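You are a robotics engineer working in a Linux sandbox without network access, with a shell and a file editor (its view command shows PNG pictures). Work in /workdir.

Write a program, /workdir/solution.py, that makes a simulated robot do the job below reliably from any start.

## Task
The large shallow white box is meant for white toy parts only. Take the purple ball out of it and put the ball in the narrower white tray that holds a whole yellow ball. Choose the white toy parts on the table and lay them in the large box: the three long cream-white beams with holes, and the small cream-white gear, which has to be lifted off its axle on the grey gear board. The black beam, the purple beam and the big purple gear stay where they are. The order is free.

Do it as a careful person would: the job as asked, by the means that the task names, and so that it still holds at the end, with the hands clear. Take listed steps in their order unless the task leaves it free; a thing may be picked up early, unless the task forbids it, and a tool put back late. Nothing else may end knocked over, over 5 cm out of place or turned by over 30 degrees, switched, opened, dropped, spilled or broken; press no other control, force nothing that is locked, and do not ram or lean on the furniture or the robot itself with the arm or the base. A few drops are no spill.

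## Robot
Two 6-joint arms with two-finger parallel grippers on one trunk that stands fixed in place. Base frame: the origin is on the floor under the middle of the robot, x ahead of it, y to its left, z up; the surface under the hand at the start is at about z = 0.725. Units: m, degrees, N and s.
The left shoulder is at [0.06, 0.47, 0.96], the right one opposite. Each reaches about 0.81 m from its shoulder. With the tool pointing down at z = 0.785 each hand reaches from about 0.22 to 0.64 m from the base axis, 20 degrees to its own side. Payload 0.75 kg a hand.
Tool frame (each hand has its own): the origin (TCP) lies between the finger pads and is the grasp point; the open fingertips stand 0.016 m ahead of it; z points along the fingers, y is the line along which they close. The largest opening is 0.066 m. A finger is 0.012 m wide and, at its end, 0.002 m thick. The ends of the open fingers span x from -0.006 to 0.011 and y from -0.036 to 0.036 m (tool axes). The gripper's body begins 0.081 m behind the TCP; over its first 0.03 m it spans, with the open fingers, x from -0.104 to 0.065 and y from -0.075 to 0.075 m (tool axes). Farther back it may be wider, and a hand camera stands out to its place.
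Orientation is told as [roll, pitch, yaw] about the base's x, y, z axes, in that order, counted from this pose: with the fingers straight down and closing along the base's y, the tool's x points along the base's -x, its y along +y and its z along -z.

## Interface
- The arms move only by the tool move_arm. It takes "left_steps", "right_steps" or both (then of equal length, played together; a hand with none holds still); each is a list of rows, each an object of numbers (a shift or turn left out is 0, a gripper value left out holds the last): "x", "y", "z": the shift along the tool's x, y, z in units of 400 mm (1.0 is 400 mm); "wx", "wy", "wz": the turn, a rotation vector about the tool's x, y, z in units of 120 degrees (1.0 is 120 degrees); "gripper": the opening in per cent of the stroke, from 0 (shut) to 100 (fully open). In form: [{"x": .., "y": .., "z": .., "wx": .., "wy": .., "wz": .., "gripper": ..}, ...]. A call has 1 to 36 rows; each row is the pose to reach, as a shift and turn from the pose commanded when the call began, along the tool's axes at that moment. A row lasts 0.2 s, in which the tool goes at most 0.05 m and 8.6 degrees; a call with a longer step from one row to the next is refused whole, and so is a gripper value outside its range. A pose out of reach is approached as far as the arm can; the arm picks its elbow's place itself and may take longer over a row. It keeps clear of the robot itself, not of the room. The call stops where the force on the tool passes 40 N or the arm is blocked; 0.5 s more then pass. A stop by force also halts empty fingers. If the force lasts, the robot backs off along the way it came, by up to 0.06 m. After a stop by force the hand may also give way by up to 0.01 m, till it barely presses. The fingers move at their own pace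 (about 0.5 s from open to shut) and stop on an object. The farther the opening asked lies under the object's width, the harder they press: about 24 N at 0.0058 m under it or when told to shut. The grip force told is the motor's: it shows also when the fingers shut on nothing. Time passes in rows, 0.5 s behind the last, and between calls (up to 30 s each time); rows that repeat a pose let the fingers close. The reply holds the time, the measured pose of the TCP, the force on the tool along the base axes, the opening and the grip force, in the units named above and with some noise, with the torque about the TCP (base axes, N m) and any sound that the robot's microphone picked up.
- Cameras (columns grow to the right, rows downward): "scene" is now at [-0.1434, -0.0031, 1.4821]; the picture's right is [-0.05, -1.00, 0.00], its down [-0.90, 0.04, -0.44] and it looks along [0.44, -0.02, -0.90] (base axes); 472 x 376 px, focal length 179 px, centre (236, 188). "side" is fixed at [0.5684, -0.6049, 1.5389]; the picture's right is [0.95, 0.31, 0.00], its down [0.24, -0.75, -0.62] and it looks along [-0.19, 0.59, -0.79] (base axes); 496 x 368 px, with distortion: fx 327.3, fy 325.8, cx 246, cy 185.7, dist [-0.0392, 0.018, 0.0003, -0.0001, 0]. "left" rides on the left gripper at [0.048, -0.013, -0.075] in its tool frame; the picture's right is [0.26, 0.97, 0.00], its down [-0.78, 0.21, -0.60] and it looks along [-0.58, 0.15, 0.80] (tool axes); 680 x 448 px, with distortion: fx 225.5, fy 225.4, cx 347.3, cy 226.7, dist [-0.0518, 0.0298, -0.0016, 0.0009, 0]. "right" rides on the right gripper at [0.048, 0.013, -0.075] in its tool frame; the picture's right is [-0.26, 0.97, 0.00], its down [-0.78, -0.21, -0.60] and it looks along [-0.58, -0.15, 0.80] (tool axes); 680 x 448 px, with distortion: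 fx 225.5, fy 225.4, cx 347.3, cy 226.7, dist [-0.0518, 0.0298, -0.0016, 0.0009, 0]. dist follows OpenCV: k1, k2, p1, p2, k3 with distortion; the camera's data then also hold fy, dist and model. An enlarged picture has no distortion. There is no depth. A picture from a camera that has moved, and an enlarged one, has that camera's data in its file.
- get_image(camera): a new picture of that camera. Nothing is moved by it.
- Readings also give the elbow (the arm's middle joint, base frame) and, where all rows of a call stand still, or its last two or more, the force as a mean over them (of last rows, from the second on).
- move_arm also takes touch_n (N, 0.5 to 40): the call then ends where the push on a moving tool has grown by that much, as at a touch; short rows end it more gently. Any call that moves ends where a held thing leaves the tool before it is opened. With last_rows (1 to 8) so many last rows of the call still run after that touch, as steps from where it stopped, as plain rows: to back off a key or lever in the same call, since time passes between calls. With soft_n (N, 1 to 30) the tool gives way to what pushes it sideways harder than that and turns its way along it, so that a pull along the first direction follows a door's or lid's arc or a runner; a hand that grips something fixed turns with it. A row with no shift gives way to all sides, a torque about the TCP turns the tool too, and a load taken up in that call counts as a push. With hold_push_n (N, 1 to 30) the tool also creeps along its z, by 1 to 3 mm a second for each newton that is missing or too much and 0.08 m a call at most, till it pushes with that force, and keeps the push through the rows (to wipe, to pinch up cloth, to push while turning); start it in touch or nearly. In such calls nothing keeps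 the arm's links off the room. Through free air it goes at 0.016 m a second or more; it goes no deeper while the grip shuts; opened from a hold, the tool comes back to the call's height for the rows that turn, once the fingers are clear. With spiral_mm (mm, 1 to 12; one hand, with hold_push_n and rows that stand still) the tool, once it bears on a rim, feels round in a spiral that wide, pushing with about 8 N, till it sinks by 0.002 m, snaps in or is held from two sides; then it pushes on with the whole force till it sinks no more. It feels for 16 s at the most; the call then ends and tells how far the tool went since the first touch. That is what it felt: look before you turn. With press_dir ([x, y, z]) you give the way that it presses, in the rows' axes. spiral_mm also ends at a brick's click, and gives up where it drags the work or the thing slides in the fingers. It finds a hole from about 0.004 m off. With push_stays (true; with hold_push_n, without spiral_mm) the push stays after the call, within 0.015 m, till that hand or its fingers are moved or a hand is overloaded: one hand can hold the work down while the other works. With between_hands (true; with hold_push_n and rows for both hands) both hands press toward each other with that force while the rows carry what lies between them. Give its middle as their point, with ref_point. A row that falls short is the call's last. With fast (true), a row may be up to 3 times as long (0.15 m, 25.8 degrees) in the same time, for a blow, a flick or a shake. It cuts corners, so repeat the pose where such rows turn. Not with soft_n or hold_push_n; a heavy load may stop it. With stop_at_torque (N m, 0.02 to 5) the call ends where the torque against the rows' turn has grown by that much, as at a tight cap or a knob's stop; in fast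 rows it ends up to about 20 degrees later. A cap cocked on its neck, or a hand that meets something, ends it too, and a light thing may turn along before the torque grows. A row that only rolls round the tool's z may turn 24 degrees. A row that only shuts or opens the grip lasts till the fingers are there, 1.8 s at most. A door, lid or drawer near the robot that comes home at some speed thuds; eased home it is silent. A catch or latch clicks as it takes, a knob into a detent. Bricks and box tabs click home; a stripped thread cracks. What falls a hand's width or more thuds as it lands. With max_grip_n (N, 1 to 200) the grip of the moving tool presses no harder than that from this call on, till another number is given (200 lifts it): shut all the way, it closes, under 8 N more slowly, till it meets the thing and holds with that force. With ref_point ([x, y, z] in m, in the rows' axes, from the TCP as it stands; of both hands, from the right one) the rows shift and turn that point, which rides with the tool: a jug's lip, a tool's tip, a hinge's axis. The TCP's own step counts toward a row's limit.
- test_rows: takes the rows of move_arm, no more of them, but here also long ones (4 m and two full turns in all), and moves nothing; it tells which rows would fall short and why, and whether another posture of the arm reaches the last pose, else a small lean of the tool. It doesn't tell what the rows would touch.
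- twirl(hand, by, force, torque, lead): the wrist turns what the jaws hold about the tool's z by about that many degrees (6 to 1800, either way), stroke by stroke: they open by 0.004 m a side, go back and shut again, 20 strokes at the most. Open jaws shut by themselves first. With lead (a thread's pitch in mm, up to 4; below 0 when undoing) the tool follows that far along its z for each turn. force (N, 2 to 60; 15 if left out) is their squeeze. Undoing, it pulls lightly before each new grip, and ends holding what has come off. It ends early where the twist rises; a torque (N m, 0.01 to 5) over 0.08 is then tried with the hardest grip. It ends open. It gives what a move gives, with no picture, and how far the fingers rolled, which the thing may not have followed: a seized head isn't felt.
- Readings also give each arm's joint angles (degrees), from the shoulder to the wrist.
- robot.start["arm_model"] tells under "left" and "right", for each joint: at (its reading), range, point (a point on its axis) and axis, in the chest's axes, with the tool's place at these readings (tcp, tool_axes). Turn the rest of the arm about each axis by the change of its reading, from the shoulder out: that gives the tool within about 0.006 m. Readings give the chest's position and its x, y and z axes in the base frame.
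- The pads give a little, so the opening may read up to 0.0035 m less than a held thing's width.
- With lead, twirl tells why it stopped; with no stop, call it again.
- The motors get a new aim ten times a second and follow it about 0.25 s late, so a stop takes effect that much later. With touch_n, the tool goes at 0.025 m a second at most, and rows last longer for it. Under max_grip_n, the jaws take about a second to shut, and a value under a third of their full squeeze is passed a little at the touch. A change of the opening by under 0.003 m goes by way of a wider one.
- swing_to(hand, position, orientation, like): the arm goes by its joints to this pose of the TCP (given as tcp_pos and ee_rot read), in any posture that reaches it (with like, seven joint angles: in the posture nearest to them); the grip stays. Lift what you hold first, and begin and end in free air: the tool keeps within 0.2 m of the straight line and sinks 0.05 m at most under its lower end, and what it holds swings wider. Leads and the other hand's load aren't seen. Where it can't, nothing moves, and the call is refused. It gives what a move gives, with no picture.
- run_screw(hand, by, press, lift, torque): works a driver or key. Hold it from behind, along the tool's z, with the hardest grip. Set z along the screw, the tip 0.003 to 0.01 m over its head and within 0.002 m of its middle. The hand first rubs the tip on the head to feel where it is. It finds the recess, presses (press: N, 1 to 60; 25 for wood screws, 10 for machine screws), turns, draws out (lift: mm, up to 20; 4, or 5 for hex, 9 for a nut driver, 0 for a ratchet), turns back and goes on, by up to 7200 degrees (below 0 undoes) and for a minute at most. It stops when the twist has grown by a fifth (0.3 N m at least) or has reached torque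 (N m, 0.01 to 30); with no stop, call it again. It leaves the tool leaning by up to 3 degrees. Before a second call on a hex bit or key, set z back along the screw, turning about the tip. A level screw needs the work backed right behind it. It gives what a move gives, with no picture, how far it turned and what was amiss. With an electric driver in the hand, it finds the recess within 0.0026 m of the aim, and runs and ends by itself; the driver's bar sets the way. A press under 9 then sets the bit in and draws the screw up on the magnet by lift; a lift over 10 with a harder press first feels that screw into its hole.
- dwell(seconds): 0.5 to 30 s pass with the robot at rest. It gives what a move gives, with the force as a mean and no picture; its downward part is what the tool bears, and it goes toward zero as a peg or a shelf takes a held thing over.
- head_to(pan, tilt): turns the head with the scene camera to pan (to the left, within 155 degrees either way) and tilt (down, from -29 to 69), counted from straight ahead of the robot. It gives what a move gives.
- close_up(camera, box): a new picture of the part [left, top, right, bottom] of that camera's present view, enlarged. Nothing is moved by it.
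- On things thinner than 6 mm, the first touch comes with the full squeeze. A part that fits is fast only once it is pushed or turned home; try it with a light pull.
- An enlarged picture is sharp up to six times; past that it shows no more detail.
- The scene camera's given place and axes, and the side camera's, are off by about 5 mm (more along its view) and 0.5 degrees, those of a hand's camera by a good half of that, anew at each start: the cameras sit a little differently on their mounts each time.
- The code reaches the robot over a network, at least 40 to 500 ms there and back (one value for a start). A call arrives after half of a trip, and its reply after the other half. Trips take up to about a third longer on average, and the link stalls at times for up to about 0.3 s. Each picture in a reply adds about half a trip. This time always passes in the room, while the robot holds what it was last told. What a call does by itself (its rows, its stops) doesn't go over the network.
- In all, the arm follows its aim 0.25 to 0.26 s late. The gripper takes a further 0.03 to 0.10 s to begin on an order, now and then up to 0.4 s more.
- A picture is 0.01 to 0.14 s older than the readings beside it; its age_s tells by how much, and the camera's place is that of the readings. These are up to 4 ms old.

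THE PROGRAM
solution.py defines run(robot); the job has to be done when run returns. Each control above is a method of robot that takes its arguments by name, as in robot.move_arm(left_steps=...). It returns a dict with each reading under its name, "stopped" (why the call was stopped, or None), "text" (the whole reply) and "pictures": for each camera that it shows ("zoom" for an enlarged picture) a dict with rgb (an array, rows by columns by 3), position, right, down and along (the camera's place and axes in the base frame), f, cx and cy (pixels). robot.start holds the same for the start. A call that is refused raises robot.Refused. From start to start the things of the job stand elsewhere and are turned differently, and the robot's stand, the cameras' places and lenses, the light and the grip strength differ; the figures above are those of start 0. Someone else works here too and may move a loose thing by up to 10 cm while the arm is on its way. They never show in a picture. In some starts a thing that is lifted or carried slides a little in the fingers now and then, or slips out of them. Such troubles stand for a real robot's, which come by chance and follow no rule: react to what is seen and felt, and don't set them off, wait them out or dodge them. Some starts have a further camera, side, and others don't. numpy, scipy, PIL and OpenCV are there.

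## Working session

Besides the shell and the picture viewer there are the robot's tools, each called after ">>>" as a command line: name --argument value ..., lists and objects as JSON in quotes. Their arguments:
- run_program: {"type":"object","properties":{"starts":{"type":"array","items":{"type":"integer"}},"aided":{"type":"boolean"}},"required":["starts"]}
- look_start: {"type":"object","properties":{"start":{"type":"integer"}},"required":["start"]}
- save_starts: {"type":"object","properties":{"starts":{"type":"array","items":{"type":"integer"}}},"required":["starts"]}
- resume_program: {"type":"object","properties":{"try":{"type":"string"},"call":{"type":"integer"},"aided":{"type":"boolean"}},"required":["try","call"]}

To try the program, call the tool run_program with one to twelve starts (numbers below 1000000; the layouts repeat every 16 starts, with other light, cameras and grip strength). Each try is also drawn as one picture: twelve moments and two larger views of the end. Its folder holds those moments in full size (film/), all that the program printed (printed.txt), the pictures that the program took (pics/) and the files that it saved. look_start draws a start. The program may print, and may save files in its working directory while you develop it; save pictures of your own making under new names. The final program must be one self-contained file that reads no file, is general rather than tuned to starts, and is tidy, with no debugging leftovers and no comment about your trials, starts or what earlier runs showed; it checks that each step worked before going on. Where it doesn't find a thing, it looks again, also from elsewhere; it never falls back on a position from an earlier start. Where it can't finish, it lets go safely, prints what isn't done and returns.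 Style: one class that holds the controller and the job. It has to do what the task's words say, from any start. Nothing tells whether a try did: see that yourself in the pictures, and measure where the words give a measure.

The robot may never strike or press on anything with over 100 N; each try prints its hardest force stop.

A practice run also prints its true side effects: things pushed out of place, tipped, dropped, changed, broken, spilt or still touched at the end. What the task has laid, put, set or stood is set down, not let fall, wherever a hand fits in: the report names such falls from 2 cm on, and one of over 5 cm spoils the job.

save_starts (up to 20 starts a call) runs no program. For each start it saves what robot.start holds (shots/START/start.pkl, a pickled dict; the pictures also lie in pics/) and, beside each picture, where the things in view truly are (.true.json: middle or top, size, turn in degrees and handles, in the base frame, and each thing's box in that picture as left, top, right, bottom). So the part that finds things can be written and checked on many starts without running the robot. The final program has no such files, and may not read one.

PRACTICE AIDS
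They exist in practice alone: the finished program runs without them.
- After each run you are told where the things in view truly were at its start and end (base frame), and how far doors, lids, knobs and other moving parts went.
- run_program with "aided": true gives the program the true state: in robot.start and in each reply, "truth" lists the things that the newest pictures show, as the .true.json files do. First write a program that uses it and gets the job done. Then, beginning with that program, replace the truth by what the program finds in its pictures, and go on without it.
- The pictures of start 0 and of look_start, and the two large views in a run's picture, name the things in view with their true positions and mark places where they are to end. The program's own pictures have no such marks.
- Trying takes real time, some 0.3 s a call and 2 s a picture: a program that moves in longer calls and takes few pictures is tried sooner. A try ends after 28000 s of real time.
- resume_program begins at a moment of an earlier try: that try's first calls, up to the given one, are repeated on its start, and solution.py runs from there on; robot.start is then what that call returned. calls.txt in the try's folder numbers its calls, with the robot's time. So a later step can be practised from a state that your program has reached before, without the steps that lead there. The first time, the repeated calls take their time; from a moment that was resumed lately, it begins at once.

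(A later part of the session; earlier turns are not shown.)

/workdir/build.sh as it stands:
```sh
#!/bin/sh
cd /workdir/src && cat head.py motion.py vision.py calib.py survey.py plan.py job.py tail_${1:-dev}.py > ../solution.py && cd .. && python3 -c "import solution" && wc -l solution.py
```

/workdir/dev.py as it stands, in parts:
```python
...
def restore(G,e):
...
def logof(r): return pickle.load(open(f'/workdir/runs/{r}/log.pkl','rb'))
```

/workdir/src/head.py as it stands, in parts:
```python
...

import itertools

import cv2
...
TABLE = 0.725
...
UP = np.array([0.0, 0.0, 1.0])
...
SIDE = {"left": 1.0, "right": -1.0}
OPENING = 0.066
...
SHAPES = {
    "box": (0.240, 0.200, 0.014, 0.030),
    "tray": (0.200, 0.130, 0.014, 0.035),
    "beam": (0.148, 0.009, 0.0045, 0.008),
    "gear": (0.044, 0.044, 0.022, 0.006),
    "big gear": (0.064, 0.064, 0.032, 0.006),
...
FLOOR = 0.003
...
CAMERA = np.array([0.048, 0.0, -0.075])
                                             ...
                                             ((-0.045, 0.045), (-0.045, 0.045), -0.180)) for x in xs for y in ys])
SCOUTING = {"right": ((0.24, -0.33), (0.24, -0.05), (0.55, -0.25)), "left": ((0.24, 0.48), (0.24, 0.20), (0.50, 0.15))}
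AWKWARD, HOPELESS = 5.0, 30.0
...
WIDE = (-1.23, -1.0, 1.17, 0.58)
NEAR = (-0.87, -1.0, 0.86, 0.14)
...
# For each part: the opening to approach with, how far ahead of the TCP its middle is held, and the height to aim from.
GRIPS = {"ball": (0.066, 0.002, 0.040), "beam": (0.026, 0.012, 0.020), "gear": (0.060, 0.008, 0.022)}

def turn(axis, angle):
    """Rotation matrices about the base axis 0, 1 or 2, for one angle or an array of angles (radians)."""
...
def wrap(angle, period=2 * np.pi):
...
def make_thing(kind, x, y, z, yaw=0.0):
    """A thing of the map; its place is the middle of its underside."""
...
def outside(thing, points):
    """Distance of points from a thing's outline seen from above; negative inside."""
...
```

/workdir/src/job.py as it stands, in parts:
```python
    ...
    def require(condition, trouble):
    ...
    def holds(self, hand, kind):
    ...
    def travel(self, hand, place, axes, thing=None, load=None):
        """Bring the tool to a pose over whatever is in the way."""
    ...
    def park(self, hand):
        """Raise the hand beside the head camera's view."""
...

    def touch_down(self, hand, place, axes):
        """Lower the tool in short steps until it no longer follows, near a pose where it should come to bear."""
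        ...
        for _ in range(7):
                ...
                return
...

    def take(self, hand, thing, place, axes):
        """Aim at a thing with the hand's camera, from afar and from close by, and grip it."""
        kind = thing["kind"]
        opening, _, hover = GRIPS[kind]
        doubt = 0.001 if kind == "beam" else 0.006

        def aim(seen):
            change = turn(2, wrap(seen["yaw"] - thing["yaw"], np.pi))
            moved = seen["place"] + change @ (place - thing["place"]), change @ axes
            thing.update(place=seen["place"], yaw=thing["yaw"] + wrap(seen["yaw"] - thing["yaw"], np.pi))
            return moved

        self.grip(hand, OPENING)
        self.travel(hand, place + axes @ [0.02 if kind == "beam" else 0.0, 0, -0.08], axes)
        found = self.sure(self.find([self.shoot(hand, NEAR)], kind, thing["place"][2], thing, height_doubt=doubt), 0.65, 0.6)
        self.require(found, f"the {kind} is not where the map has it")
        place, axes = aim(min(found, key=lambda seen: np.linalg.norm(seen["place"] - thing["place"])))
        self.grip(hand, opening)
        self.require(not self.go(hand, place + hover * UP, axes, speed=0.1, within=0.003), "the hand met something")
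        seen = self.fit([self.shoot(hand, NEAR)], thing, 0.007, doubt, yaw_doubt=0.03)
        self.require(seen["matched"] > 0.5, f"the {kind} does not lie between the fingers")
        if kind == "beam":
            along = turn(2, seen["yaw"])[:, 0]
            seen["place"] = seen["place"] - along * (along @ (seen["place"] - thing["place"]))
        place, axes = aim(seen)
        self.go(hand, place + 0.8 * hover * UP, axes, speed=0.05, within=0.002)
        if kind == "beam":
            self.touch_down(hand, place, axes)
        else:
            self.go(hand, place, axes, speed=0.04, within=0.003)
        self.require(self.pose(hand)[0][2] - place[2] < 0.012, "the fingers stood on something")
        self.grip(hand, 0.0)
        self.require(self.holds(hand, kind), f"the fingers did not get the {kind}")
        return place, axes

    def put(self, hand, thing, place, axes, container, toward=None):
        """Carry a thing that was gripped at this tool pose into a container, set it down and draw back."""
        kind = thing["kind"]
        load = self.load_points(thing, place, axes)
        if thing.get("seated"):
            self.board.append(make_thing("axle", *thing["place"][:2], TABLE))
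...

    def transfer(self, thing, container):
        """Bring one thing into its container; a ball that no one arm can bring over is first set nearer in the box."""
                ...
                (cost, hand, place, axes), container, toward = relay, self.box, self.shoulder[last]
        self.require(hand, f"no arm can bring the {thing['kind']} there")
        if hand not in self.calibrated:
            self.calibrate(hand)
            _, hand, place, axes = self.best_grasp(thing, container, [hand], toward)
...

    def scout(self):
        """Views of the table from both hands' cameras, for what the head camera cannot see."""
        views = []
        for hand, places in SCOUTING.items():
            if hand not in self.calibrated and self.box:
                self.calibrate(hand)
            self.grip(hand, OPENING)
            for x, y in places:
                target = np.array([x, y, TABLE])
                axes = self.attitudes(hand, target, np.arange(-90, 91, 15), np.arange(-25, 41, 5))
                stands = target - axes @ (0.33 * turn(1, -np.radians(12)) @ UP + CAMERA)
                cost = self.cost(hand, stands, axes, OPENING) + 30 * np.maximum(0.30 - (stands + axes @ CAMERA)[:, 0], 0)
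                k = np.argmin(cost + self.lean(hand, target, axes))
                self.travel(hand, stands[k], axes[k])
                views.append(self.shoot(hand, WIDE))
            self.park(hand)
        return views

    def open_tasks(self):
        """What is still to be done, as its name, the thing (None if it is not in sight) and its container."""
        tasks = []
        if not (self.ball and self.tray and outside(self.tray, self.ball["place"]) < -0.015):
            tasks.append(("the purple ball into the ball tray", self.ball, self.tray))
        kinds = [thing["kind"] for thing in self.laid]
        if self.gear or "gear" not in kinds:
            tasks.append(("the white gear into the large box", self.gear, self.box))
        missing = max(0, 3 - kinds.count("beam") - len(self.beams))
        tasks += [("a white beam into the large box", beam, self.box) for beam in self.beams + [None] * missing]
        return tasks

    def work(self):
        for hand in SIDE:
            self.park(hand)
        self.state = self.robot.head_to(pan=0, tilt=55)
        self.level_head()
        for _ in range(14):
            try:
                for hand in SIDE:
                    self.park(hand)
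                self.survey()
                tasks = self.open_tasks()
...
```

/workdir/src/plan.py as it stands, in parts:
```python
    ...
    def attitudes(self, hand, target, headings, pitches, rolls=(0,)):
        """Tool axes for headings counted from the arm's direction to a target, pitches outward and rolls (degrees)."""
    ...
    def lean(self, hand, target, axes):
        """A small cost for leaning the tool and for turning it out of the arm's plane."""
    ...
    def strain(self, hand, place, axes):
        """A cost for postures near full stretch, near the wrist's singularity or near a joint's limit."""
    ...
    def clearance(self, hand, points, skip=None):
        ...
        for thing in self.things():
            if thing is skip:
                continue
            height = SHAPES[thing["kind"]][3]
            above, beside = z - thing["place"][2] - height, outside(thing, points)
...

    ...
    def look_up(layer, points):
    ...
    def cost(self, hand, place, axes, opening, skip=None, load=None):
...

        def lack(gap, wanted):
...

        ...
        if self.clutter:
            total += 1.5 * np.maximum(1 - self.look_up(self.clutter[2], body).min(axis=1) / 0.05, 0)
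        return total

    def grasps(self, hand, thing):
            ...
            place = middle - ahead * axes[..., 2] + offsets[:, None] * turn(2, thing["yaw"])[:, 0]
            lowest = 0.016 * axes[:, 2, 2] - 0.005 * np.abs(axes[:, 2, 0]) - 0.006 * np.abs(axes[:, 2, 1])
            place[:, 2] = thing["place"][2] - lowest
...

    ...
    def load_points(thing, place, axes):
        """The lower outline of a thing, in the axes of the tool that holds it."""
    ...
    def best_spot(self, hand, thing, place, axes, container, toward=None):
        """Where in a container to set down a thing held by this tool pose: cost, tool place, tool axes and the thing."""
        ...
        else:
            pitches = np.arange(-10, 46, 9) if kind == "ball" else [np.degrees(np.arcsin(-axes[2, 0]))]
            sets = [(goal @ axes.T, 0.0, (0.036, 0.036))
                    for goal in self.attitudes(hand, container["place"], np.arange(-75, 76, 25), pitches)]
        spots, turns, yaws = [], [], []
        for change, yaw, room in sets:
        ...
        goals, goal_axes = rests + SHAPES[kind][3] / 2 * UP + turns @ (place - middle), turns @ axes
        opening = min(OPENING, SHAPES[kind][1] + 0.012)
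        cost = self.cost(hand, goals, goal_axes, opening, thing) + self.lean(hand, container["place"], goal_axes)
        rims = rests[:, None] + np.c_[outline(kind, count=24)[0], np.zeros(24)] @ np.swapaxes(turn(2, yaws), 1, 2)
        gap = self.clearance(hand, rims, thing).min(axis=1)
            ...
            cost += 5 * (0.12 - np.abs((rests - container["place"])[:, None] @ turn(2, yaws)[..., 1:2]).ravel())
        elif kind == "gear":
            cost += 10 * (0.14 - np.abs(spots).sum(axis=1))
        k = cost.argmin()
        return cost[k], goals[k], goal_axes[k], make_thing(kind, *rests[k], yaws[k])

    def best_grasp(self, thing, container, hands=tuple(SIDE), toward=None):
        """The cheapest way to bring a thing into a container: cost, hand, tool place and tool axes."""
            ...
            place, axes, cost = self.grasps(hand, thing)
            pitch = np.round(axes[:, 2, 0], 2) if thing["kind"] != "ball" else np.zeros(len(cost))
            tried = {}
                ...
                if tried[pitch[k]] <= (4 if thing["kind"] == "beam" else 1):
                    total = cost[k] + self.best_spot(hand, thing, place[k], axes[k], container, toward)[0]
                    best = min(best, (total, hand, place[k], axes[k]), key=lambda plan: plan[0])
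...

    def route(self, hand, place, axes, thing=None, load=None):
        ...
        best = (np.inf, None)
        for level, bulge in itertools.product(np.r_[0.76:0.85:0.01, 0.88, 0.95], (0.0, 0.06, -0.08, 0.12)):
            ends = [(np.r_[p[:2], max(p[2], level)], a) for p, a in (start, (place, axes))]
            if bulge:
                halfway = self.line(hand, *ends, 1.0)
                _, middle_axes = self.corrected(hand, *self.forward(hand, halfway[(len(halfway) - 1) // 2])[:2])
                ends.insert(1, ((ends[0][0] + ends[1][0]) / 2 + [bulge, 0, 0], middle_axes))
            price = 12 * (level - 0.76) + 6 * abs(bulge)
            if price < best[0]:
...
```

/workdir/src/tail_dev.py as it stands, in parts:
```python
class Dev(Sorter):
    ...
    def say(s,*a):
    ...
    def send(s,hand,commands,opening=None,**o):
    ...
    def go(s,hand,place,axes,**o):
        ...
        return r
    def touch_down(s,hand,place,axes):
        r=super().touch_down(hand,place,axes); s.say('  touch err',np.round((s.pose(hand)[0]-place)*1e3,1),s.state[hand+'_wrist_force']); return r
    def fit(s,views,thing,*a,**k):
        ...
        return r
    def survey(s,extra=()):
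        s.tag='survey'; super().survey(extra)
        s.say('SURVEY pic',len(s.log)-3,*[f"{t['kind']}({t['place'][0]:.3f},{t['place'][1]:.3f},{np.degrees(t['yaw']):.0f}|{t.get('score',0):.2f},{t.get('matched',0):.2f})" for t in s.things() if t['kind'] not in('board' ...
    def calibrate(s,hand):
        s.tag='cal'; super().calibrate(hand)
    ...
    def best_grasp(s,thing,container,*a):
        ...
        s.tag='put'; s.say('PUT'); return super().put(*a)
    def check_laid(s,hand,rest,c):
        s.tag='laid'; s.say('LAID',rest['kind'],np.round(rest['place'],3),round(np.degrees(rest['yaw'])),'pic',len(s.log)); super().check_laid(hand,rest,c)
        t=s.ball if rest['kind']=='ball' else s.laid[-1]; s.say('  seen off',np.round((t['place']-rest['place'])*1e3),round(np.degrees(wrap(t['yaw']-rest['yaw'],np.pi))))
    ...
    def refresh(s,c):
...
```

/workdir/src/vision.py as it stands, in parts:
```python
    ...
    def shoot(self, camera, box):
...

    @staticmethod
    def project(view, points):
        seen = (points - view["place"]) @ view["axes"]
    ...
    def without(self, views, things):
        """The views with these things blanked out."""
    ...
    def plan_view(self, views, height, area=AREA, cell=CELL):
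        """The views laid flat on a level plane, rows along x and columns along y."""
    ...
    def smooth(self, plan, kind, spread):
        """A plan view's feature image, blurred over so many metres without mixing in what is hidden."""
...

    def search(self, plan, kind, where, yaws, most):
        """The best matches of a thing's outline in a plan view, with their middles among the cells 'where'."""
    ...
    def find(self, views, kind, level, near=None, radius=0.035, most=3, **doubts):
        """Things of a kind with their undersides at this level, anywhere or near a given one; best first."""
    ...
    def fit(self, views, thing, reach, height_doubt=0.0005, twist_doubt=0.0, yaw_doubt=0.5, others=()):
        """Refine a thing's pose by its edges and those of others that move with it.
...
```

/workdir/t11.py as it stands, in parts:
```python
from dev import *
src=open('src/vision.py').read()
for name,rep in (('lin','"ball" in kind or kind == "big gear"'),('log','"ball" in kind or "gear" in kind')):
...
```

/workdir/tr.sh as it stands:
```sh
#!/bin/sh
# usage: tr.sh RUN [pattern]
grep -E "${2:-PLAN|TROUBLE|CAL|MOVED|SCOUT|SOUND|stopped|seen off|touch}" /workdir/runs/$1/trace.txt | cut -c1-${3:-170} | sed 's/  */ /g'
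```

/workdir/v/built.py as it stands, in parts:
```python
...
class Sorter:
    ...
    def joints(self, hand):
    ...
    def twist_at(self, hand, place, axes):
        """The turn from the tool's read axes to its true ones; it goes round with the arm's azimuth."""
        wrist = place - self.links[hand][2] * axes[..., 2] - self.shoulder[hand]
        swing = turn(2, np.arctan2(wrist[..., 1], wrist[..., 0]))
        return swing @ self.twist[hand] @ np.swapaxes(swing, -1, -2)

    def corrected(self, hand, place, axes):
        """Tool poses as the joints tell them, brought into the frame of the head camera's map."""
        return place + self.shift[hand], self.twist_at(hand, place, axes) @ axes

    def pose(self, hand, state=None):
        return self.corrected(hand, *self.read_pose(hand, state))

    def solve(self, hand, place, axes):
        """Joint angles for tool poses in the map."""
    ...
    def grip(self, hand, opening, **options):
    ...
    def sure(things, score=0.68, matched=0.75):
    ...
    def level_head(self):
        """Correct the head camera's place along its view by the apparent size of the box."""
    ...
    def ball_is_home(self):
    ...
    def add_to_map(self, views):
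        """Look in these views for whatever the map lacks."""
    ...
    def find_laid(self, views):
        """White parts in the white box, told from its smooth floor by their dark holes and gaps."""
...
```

View /workdir/v/a.png

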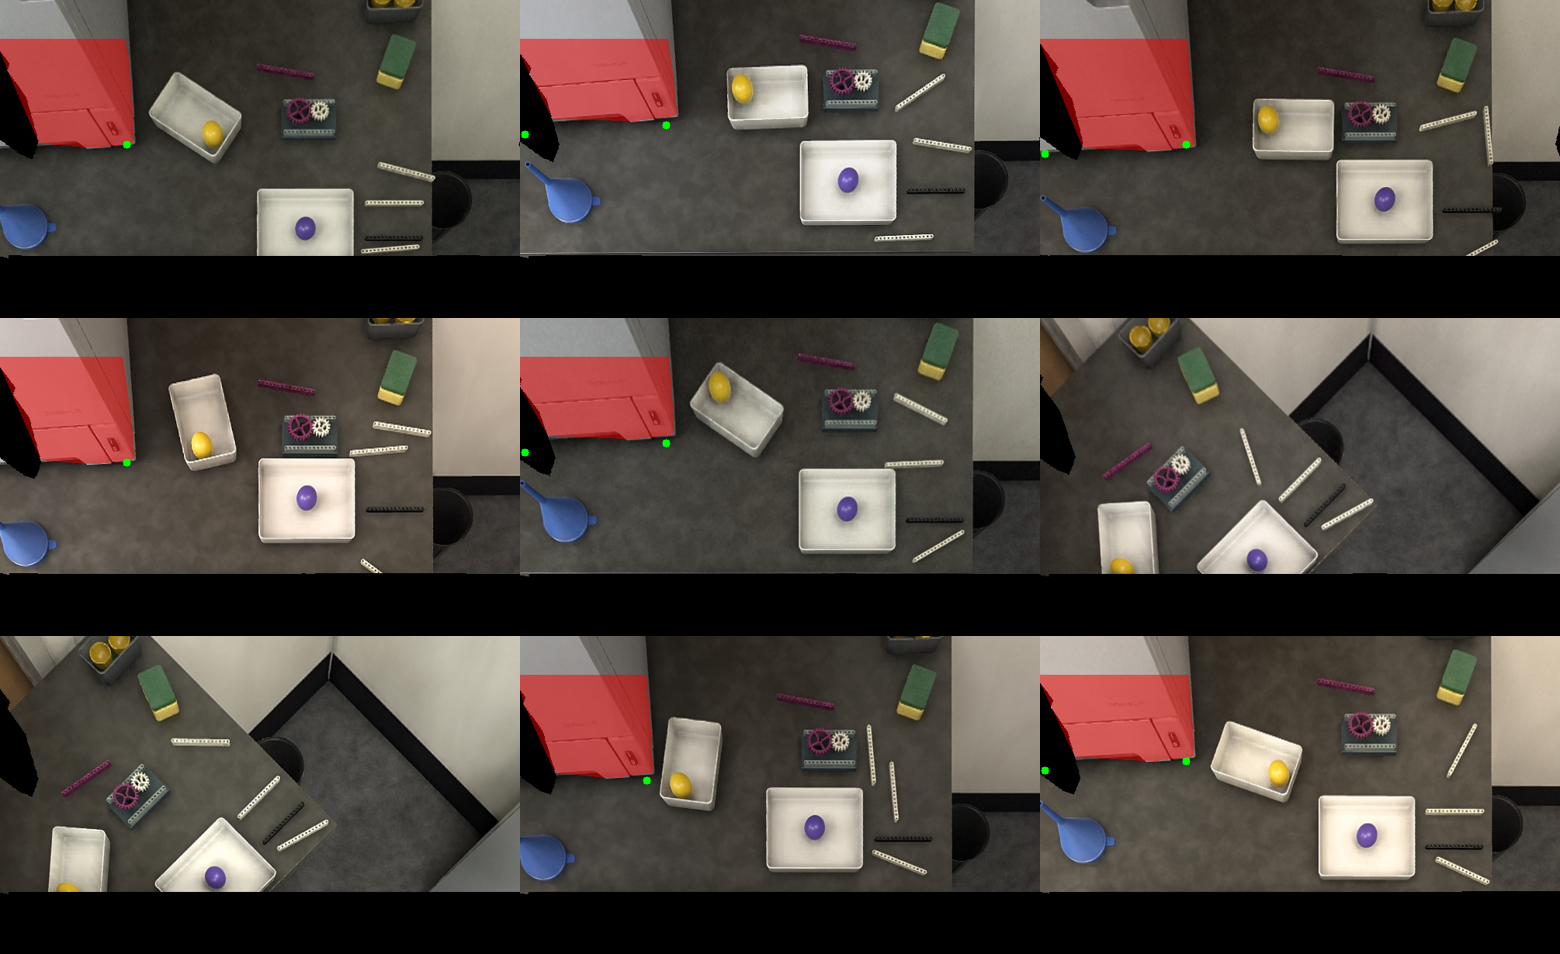

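```bash
cd /workdir && python3 - <<'EOF'
p='src/plan.py'; s=open(p).read()
s=s.replace('''            total += 1.5 * np.maximum(1 - self.look_up(self.clutter[2], body).min(axis=1) / 0.05, 0)
        return total
''','''            wrist = place - self.links[hand][2] * axes[..., 2]
            forearm = wrist[:, None] + np.linspace(0, 0.5, 6)[:, None] * (self.shoulder[hand] - wrist)[:, None]
            gap = np.hstack([self.look_up(self.clutter[2], body), self.look_up(self.clutter[2], forearm) - 0.04])
            total += lack(gap, 0.07)
        return total

    @staticmethod
    def fingertip_depth(axes, opening):
        """How far below the TCP the fingers reach."""
        return -0.016 * axes[..., 2, 2] + 0.005 * np.abs(axes[..., 2, 0]) + (opening / 2 + 0.001) * np.abs(axes[..., 2, 1])
''')
old=s[s.index("            lowest = 0.016"):s.index("    @staticmethod\n    def load_points")]
new='''            place[:, 2] = thing["place"][2] + self.fingertip_depth(axes, SHAPES[kind][1])
        else:
            rolls = (-15, -8, 0, 8, 15) if kind == "gear" else (0,)
            axes = self.attitudes(hand, middle, np.arange(-100, 101, 5), np.arange(-20, 49, 4), rolls)
            place, offsets = middle - ahead * axes[..., 2], 0.0
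            place[:, 2] = np.maximum(place[:, 2], TABLE + self.fingertip_depth(axes, opening))
        cost = self.cost(hand, place, axes, opening, thing)
        if kind == "gear":
            cost += self.cost(hand, place, axes, SHAPES[kind][1], thing) - self.strain(hand, place, axes)
        return place, axes, cost + self.lean(hand, middle, axes) + 600 * offsets**2

'''
s=s.replace(old,new)
old=s[s.index("        else:\n            pitches = np.arange(-10, 46, 9)"):s.index("        spots, turns, yaws = [], [], []")]
new='''        elif kind == "gear":
            sets = [(change, 0.0, (0.036, 0.036)) for change in turn(2, np.radians(np.arange(-120, 121, 24)))]
        else:
            sets = [(goal @ axes.T, 0.0, (0.036, 0.036))
                    for goal in self.attitudes(hand, container["place"], np.arange(-75, 76, 25), np.arange(-10, 46, 9))]
'''
s=s.replace(old,new)
s=s.replace('''        opening = min(OPENING, SHAPES[kind][1] + 0.012)
        cost = self.cost(hand, goals''','''        opening = min(OPENING, SHAPES[kind][1] + 0.012)
        goals[:, 2] = np.maximum(goals[:, 2], TABLE + FLOOR + self.fingertip_depth(goal_axes, SHAPES[kind][1]))
        cost = self.cost(hand, goals''')
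old=s[s.index("            pitch = np.round(axes[:, 2, 0], 2)"):s.index("                    total = cost[k]")]
new='''            leans = [tuple(lean) for lean in np.round(axes[:, 2, :2] * (thing["kind"] != "ball"), 2)]
            tried = collections.Counter()
            for k in np.argsort(cost):
                if cost[k] >= min(best[0], HOPELESS) or sum(tried.values()) > 40:
                    break
                if tried[leans[k]] < (4 if thing["kind"] == "beam" else 1):
                    tried[leans[k]] += 1
'''
s=s.replace(old,new)
s=s.replace('''        for level, bulge in itertools.product(np.r_[0.76:0.85:0.01, 0.88, 0.95], (0.0, 0.06, -0.08, 0.12)):''',
'''        bulges = np.array([(0, 0, 0), (0.06, 0, 0), (-0.08, 0, 0), (0.12, 0, 0), (-0.07, -0.09, 0), (0, -0.11, 0)])
        for level, bulge in itertools.product(np.r_[0.76:0.85:0.01, 0.88, 0.95], bulges * [1, SIDE[hand], 1]):''')
s=s.replace("            if bulge:\n","            if bulge.any():\n").replace("+ [bulge, 0, 0], middle_axes","+ bulge, middle_axes").replace("6 * abs(bulge)","6 * np.linalg.norm(bulge)")
open(p,'w').write(s)

p='src/head.py'; s=open(p).read()
s=s.replace("import itertools\n","import collections\nimport itertools\n")
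s=s.replace('''SCOUTING = {"right": ((0.24, -0.33), (0.24, -0.05), (0.55, -0.25)), "left": ((0.24, 0.48), (0.24, 0.20), (0.50, 0.15))}''',
'''SCOUTING = {"right": ((0.24, -0.33), (0.24, -0.08), (0.52, -0.25)), "left": ((0.24, 0.20), (0.24, 0.45), (0.45, 0.10))}''')
open(p,'w').write(s)

p='src/job.py'; s=open(p).read()
old=s[s.index("    def touch_down("):s.index("    def take(")]
new='''    def touch_down(self, hand, place, axes, steps=7):
        """Lower the tool in short steps until it no longer follows, near a pose where it should come to bear."""
        stopped = self.go(hand, place + 0.005 * UP, axes, speed=0.04, within=1.0)
        for _ in range(0 if stopped else steps):
            now, now_axes = self.pose(hand)
            step = self.solve(hand, now - 0.004 * UP, now_axes) - self.solve(hand, now, now_axes)
            if self.send(hand, [self.command[hand] + step] * 2):
                self.command[hand] = self.joints(hand)
                break
            if now[2] - self.pose(hand)[0][2] < 0.0012:
                self.send(hand, [self.command[hand] - step])
                break

'''
s=s.replace(old,new)
old=s[s.index("    def take("):s.index("    def transfer(")]
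new='''    def take(self, hand, thing, place, axes):
        """Aim at a thing with the hand's camera, from afar and from close by, grip it and lift it a little."""
        kind = thing["kind"]
        opening, _, hover = GRIPS[kind]
        doubt = 0.001 if kind == "beam" else 0.006

        def aim(seen):
            change = turn(2, wrap(seen["yaw"] - thing["yaw"], np.pi))
            moved = seen["place"] + change @ (place - thing["place"]), change @ axes
            thing.update(place=seen["place"], yaw=thing["yaw"] + wrap(seen["yaw"] - thing["yaw"], np.pi))
            return moved

        self.grip(hand, OPENING)
        self.travel(hand, place + axes @ [0.02 if kind == "beam" else 0.0, 0, -0.08], axes)
        found = self.sure(self.find([self.shoot(hand, NEAR)], kind, thing["place"][2], thing, height_doubt=doubt), 0.65, 0.6)
        self.require(found, f"the {kind} is not where the map has it")
        place, axes = aim(min(found, key=lambda seen: np.linalg.norm(seen["place"] - thing["place"])))
        self.grip(hand, opening)
        self.require(not self.go(hand, place + hover * UP, axes, speed=0.1, within=0.003), "the hand met something")
        view = self.shoot(hand, NEAR)
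        seen = self.fit([view], thing, 0.007, doubt, yaw_doubt=0.03)
        self.require(seen["matched"] > 0.5, f"the {kind} does not lie between the fingers")
        if kind == "beam":
            along = turn(2, seen["yaw"])[:, 0]
            seen["place"] = seen["place"] - along * (along @ (seen["place"] - thing["place"]))
        place, axes = aim(seen)
        self.go(hand, place + 0.8 * hover * UP, axes, speed=0.05, within=0.002)
        if kind == "ball" or thing.get("seated"):
            self.go(hand, place, axes, speed=0.04, within=0.003)
        else:
            self.touch_down(hand, place, axes)
        self.require(self.pose(hand)[0][2] - place[2] < 0.012, "the fingers stood on something")
        self.grip(hand, 0.0)
        self.require(self.holds(hand, kind), f"the fingers did not get the {kind}")
        gripped = self.pose(hand)
        stopped = self.go(hand, gripped[0] + 0.024 * UP, gripped[1], speed=0.03)
        self.require(self.holds(hand, kind) and not stopped, f"the {kind} did not come up")
        if thing.get("seated"):
            self.check_board(hand, thing, view, gripped)
        return place, axes

    def check_board(self, hand, gear, view, gripped):
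        """See that the board stayed on the table when the gear was lifted; if it came along, set it back."""
        lifted = dict(gear, place=gear["place"] + self.pose(hand)[0] - gripped[0])
        views = self.without([view], [gear]) + self.without([self.shoot(hand, NEAR)], [lifted])
        if self.resemblance(views, self.board[0]) < 0.5:
            self.touch_down(hand, *gripped)
            self.require(self.pose(hand)[0][2] - gripped[0][2] > 0.006, "the gear stuck on its axle")
            self.go(hand, gripped[0] + 0.024 * UP, gripped[1], speed=0.03)
        self.board.append(make_thing("axle", *gear["place"][:2], TABLE))

    def put(self, hand, thing, place, axes, container, toward=None):
        """Carry a thing that was gripped at this tool pose into a container, set it down and draw back."""
        kind = thing["kind"]
        load = self.load_points(thing, place, axes)
        for _ in range(4):
            _, goal, goal_axes, rest = self.best_spot(hand, thing, place, axes, container, toward)
            self.travel(hand, goal + (SHAPES[container["kind"]][3] + 0.012) * UP, goal_axes, thing, load)
            container, before = self.refresh(container), container
            if container is before:
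                break
        self.go(hand, goal + 0.018 * UP, goal_axes, speed=0.05, within=0.004)
        self.touch_down(hand, goal, goal_axes)
        self.require(self.holds(hand, kind), "it slipped out of the fingers")
        self.grip(hand, min(OPENING, SHAPES[kind][1] + 0.014))
        self.go(hand, goal + 0.04 * UP, goal_axes, speed=0.06, within=0.01)
        if kind != "ball":
            self.go(hand, goal + 0.02 * UP + goal_axes @ [0.02, 0, -0.09], goal_axes, within=0.01)
            self.grip(hand, OPENING)
            self.check_laid(hand, rest)

    def check_laid(self, hand, rest):
        """See with the hand's camera that a white part lies where it was set down, and note it."""
        found = [thing for thing in self.find_laid([self.shoot(hand, WIDE)]) if thing["kind"] == rest["kind"]]
        found.sort(key=lambda thing: outside(rest, thing["place"]))
        self.require(found and outside(rest, found[0]["place"]) < 0.014, f"the {rest['kind']} is not seen in the box")
        self.laid.append(found[0])

    def let_go(self, hand):
        """Lower whatever a hand holds until it rests, and open the fingers."""
        width = self.state[hand + "_width"]
        if self.state[hand + "_grip_force"] > 3 and width > 0.002:
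            place, axes = self.pose(hand)
            self.touch_down(hand, place - 0.015 * UP, axes, steps=int((place[2] - TABLE) / 0.004))
        self.grip(hand, min(OPENING, width + 0.015))

'''
s=s.replace(old,new)
old=s[s.index("    def scout("):]
new='''    def scout(self):
        """Look from the hands' cameras for what the head camera cannot see, until the next task can be begun."""
        for hand, places in SCOUTING.items():
            if hand not in self.calibrated and self.box:
                self.calibrate(hand)
            self.grip(hand, OPENING)
            for x, y in places + ((self.box["place"][:2],) if self.box else ()):
                target = np.array([x, y, TABLE])
                axes = self.attitudes(hand, target, np.arange(-90, 91, 15), np.arange(-25, 41, 5))
                stands = target - axes @ (0.33 * turn(1, -np.radians(12)) @ UP + CAMERA)
                cost = self.cost(hand, stands, axes, OPENING) + 30 * np.maximum(0.30 - (stands + axes @ CAMERA)[:, 0], 0)
                k = np.argmin(cost + self.lean(hand, target, axes))
                self.travel(hand, stands[k], axes[k])
                self.add_to_map([self.shoot(hand, WIDE)])
                if not self.lacks_sight():
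                    return
            self.park(hand)

    def open_tasks(self):
        """What is still to be done, as its name, the thing (None if it is not in sight) and its container."""
        tasks = []
        if not self.ball_is_home():
            tasks.append(("the purple ball into the ball tray", self.ball, self.tray))
        kinds = [thing["kind"] for thing in self.laid]
        if self.gear or "gear" not in kinds:
            tasks.append(("the white gear into the large box", self.gear, self.box))
        missing = max(0, 3 - kinds.count("beam") - len(self.beams))
        tasks += [("a white beam into the large box", beam, self.box) for beam in self.beams + [None] * missing]
        return tasks

    def lacks_sight(self):
        return any(not all(task[1:]) for task in self.open_tasks()[:1])

    def work(self):
        for hand in SIDE:
            self.park(hand)
        self.state = self.robot.head_to(pan=0, tilt=55)
        self.level_head()
        for _ in range(14):
            try:
                for hand in SIDE:
                    self.park(hand)
                self.survey()
                if self.lacks_sight():
                    self.scout()
                ready = [task for task in self.open_tasks() if all(task[1:])]
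                if not ready:
                    break
                self.transfer(*ready[0][1:])
            except (RuntimeError, self.robot.Refused) as trouble:
                print("Trying again:", trouble)
                for hand in SIDE:
                    self.let_go(hand)
        for hand in SIDE:
            self.park(hand)
        for name, _, _ in self.open_tasks():
            print("Not done:", name)
'''
s=s.replace(old,new)
s=s.replace('''        self.require(hand, f"no arm can bring the {thing['kind']} there")
        if hand not in self.calibrated:''','''        self.require(hand, f"no arm can bring the {thing['kind']} there")
        self.park("left" if hand == "right" else "right")
        if hand not in self.calibrated:''')
open(p,'w').write(s)

p='src/vision.py'; s=open(p).read()
s=s.replace('''    def search(self, plan, kind''','''    def resemblance(self, views, thing):
        """How alike two views show the top of a thing, from 0 to 1, allowing a shift of some millimetres."""
        area = (thing["place"][:2, None] + [-0.1, 0.1]).ravel()
        plans = [self.plan_view([view], thing["place"][2] + SHAPES[thing["kind"]][3], area, 0.001) for view in views]
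        shown = plans[0]["seen"] & plans[1]["seen"] & (outside(thing, plans[0]["grid"]) < 0.005)
        first, second = (shown * (self.smooth(plan, "beam", 0.0015) - self.smooth(plan, "beam", 0.008)) for plan in plans)
        return cv2.matchTemplate(first, second[6:-6, 6:-6], cv2.TM_CCORR_NORMED).max()

    def search(self, plan, kind''')
open(p,'w').write(s)

p='src/tail_dev.py'; s=open(p).read()
s=s.replace("def touch_down(s,hand,place,axes):\n        r=super().touch_down(hand,place,axes)","def touch_down(s,hand,place,axes,**k):\n        r=super().touch_down(hand,place,axes,**k)")
s=s.replace("def survey(s,extra=()):\n        s.tag='survey'; super().survey(extra)","def add_to_map(s,v):\n        super().add_to_map(v)")
s=s.replace("    def calibrate(s,hand):","    def survey(s):\n        s.tag='survey'; super().survey()\n    def resemblance(s,*a):\n        r=super().resemblance(*a); s.say('BOARD',round(float(r),2),'pic',len(s.log)-1); return r\n    def calibrate(s,hand):")
s=s.replace("def check_laid(s,hand,rest,c):","def check_laid(s,hand,rest):").replace("super().check_laid(hand,rest,c)","super().check_laid(hand,rest)")
open(p,'w').write(s)
EOF
sed -i 's/PLAN|TROUBLE/PLAN|BOARD|TROUBLE/' tr.sh; ./build.sh; cat > t8.py <<'EOF'
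from dev import *
G=load(['head','motion','vision','calib','survey','plan','job']); TABLE=.725
def d(a): return f"p{np.degrees(np.arcsin(-a[2,0])):.0f} r{np.degrees(np.arcsin(a[2,1])):.0f} h{np.degrees(np.arctan2(-a[1,0],-a[0,0])):.0f}"
for r in sys.argv[1:]:
    L=logof(r); S,_=restore(G,L[3]); vs=[restore(G,e)[1] for e in L[3:6]]; S.head_views=lambda:vs; S.survey(); o=[]
    for t,c in ((S.ball,S.tray),(S.gear,S.box)):
        t0=time.time(); cost,h,p,a=S.best_grasp(t,c); c2,g,ga,rest=S.best_spot(h,t,p,a,c)
        o.append(f"{t['kind']} {h[0]} {cost:.1f} {d(a)} el{np.degrees(S.solve(h,p,a)[2]):.0f} -> {c2:.1f} {d(ga)} {np.round(G['to_local'](c,rest['place'])*1e3)} {time.time()-t0:.1f}s")
        if t is S.ball: S.ball=None
    print(r[-7:],' | '.join(o))
EOF
python3 t8.py 009_start0 009_start1 009_start2 009_start3 009_start5 009_start6 008_start20 008_start24 008_start29
```

```text
1206 solution.py
_start0 ball l 0.3 p12 r0 h-71 el53 -> 0.3 p8 r-0 h-2 [37.  0.] 0.3s | gear r 7.4 p28 r0 h60 el47 -> 1.0 p28 r0 h132 [56. 37.] 0.9s
_start1 ball l 7.4 p40 r0 h-59 el43 -> 4.6 p44 r0 h-10 [-0. 20.] 0.2s | gear r 10.3 p44 r0 h62 el42 -> 1.6 p44 r0 h86 [ 56. -37.] 0.6s
_start2 ball l 1.0 p36 r0 h-57 el50 -> 0.2 p17 r0 h-7 [37.  0.] 0.2s | gear r 8.6 p36 r0 h59 el46 -> 1.2 p36 r0 h11 [ 56. -37.] 0.8s
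_start3 ball r 6.9 p-0 r0 h45 el89 -> 6.9 p35 r-0 h48 [-37.  -0.] 0.2s | gear r 6.3 p16 r0 h61 el47 -> 0.6 p16 r0 h61 [ 56. -37.] 0.9s
_start5 ball l 2.0 p28 r0 h-57 el49 -> 1.7 p17 r0 h-27 [18.  0.] 0.2s | gear r 7.4 p32 r0 h65 el49 -> 0.9 p32 r0 h17 [ 56. -37.] 0.9s
_start6 ball l 2.4 p36 r0 h-61 el45 -> 1.1 p35 r-0 h-29 [-37.   0.] 0.2s | gear r 10.0 p44 r0 h63 el44 -> 1.9 p44 r0 h87 [ 56. -37.] 0.7s
start20 ball l 0.2 p-16 r0 h-38 el90 -> 0.0 p-10 r-0 h1 [18. -0.] 0.2s | gear l 4.5 p-0 r0 h-16 el83 -> 0.5 p-0 r0 h-64 [-56. -37.] 0.7s
start24 ball l 0.2 p-12 r0 h-17 el96 -> 0.0 p-10 r-0 h8 [-37.   0.] 0.2s | gear l 4.5 p-0 r0 h-16 el82 -> 0.5 p-0 r0 h-64 [-56. -37.] 0.7s
start29 ball l 1.1 p16 r0 h-57 el50 -> 1.0 p26 r-0 h53 [-37.   0.] 0.3s | gear r 7.6 p32 r0 h59 el48 -> 0.9 p32 r0 h83 [ 56. -37.] 0.9s
```

```bash
cd /workdir && python3 - <<'EOF'
p='src/plan.py'; s=open(p).read()
s=s.replace('''        if kind == "gear":
            cost += self.cost(hand, place, axes, SHAPES[kind][1], thing) - self.strain(hand, place, axes)
''','''        if thing.get("seated"):
            tips = np.array(list(itertools.product((-0.006, 0.006), (-0.022, 0.022), (0.004, 0.016))))
            gap = outside(self.board[1], place[:, None] + tips @ np.swapaxes(axes, 1, 2)).min(axis=1)
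            cost += 14 * np.maximum(1 - gap / 0.015, 0) ** 2
''')
open(p,'w').write(s)
EOF
./build.sh; python3 t8.py 009_start0 009_start1 009_start2 009_start3 009_start6 008_start20 | cut -d'|' -f2
```

```text
1208 solution.py
 gear r 7.1 p36 r0 h80 el43 -> 1.4 p36 r0 h104 [ 56. -18.] 0.5s
 gear r 15.0 p44 r0 h67 el37 -> 1.6 p44 r0 h91 [ 56. -37.] 0.4s
 gear r 11.4 p40 r0 h74 el37 -> 1.5 p40 r0 h2 [ 56. -37.] 0.6s
 gear r 4.4 p24 r0 h86 el44 -> 0.8 p24 r0 h86 [ 56. -37.] 0.7s
 gear r 14.8 p44 r0 h68 el39 -> 1.8 p44 r0 h92 [ 56. -37.] 0.5s
 gear l 2.5 p-0 r0 h-36 el83 -> 0.5 p-0 r0 h-60 [-56. -37.] 0.5s
```

```bash
cd /workdir && python3 - <<'EOF'
p='src/plan.py'; s=open(p).read()
s=s.replace('''            if thing is skip:
                continue
''','''            if thing is skip or (thing["kind"] == "board" and skip and skip.get("seated")):
                continue
''')
s=s.replace("(-15, -8, 0, 8, 15)","(-12, -6, 0, 6, 12)")
open(p,'w').write(s)
p='src/head.py'; s=open(p).read()
s=s.replace('"gear": (0.060, 0.008, 0.022)','"gear": (0.057, 0.008, 0.022)')
open(p,'w').write(s)
EOF
./build.sh; python3 t8.py 009_start0 009_start1 009_start2 009_start3 009_start6 008_start20 | cut -d'|' -f2
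```

```text
1208 solution.py
 gear r 3.2 p28 r-5 h85 el42 -> 1.1 p28 r-5 h37 [ 56. -37.] 1.4s
 gear r 9.4 p36 r-10 h82 el35 -> 1.8 p36 r-10 h10 [56. 37.] 0.5s
 gear r 5.8 p32 r-10 h84 el42 -> 1.7 p32 r-10 h12 [ 56. -37.] 0.7s
 gear r 1.4 p24 r0 h86 el44 -> 0.8 p24 r0 h86 [ 56. -37.] 1.3s
 gear r 8.9 p36 r-10 h83 el37 -> 1.8 p36 r-10 h11 [ 56. -37.] 0.6s
 gear l 0.5 p-0 r0 h-36 el83 -> 0.5 p-0 r0 h-60 [-56. -37.] 1.4s
```

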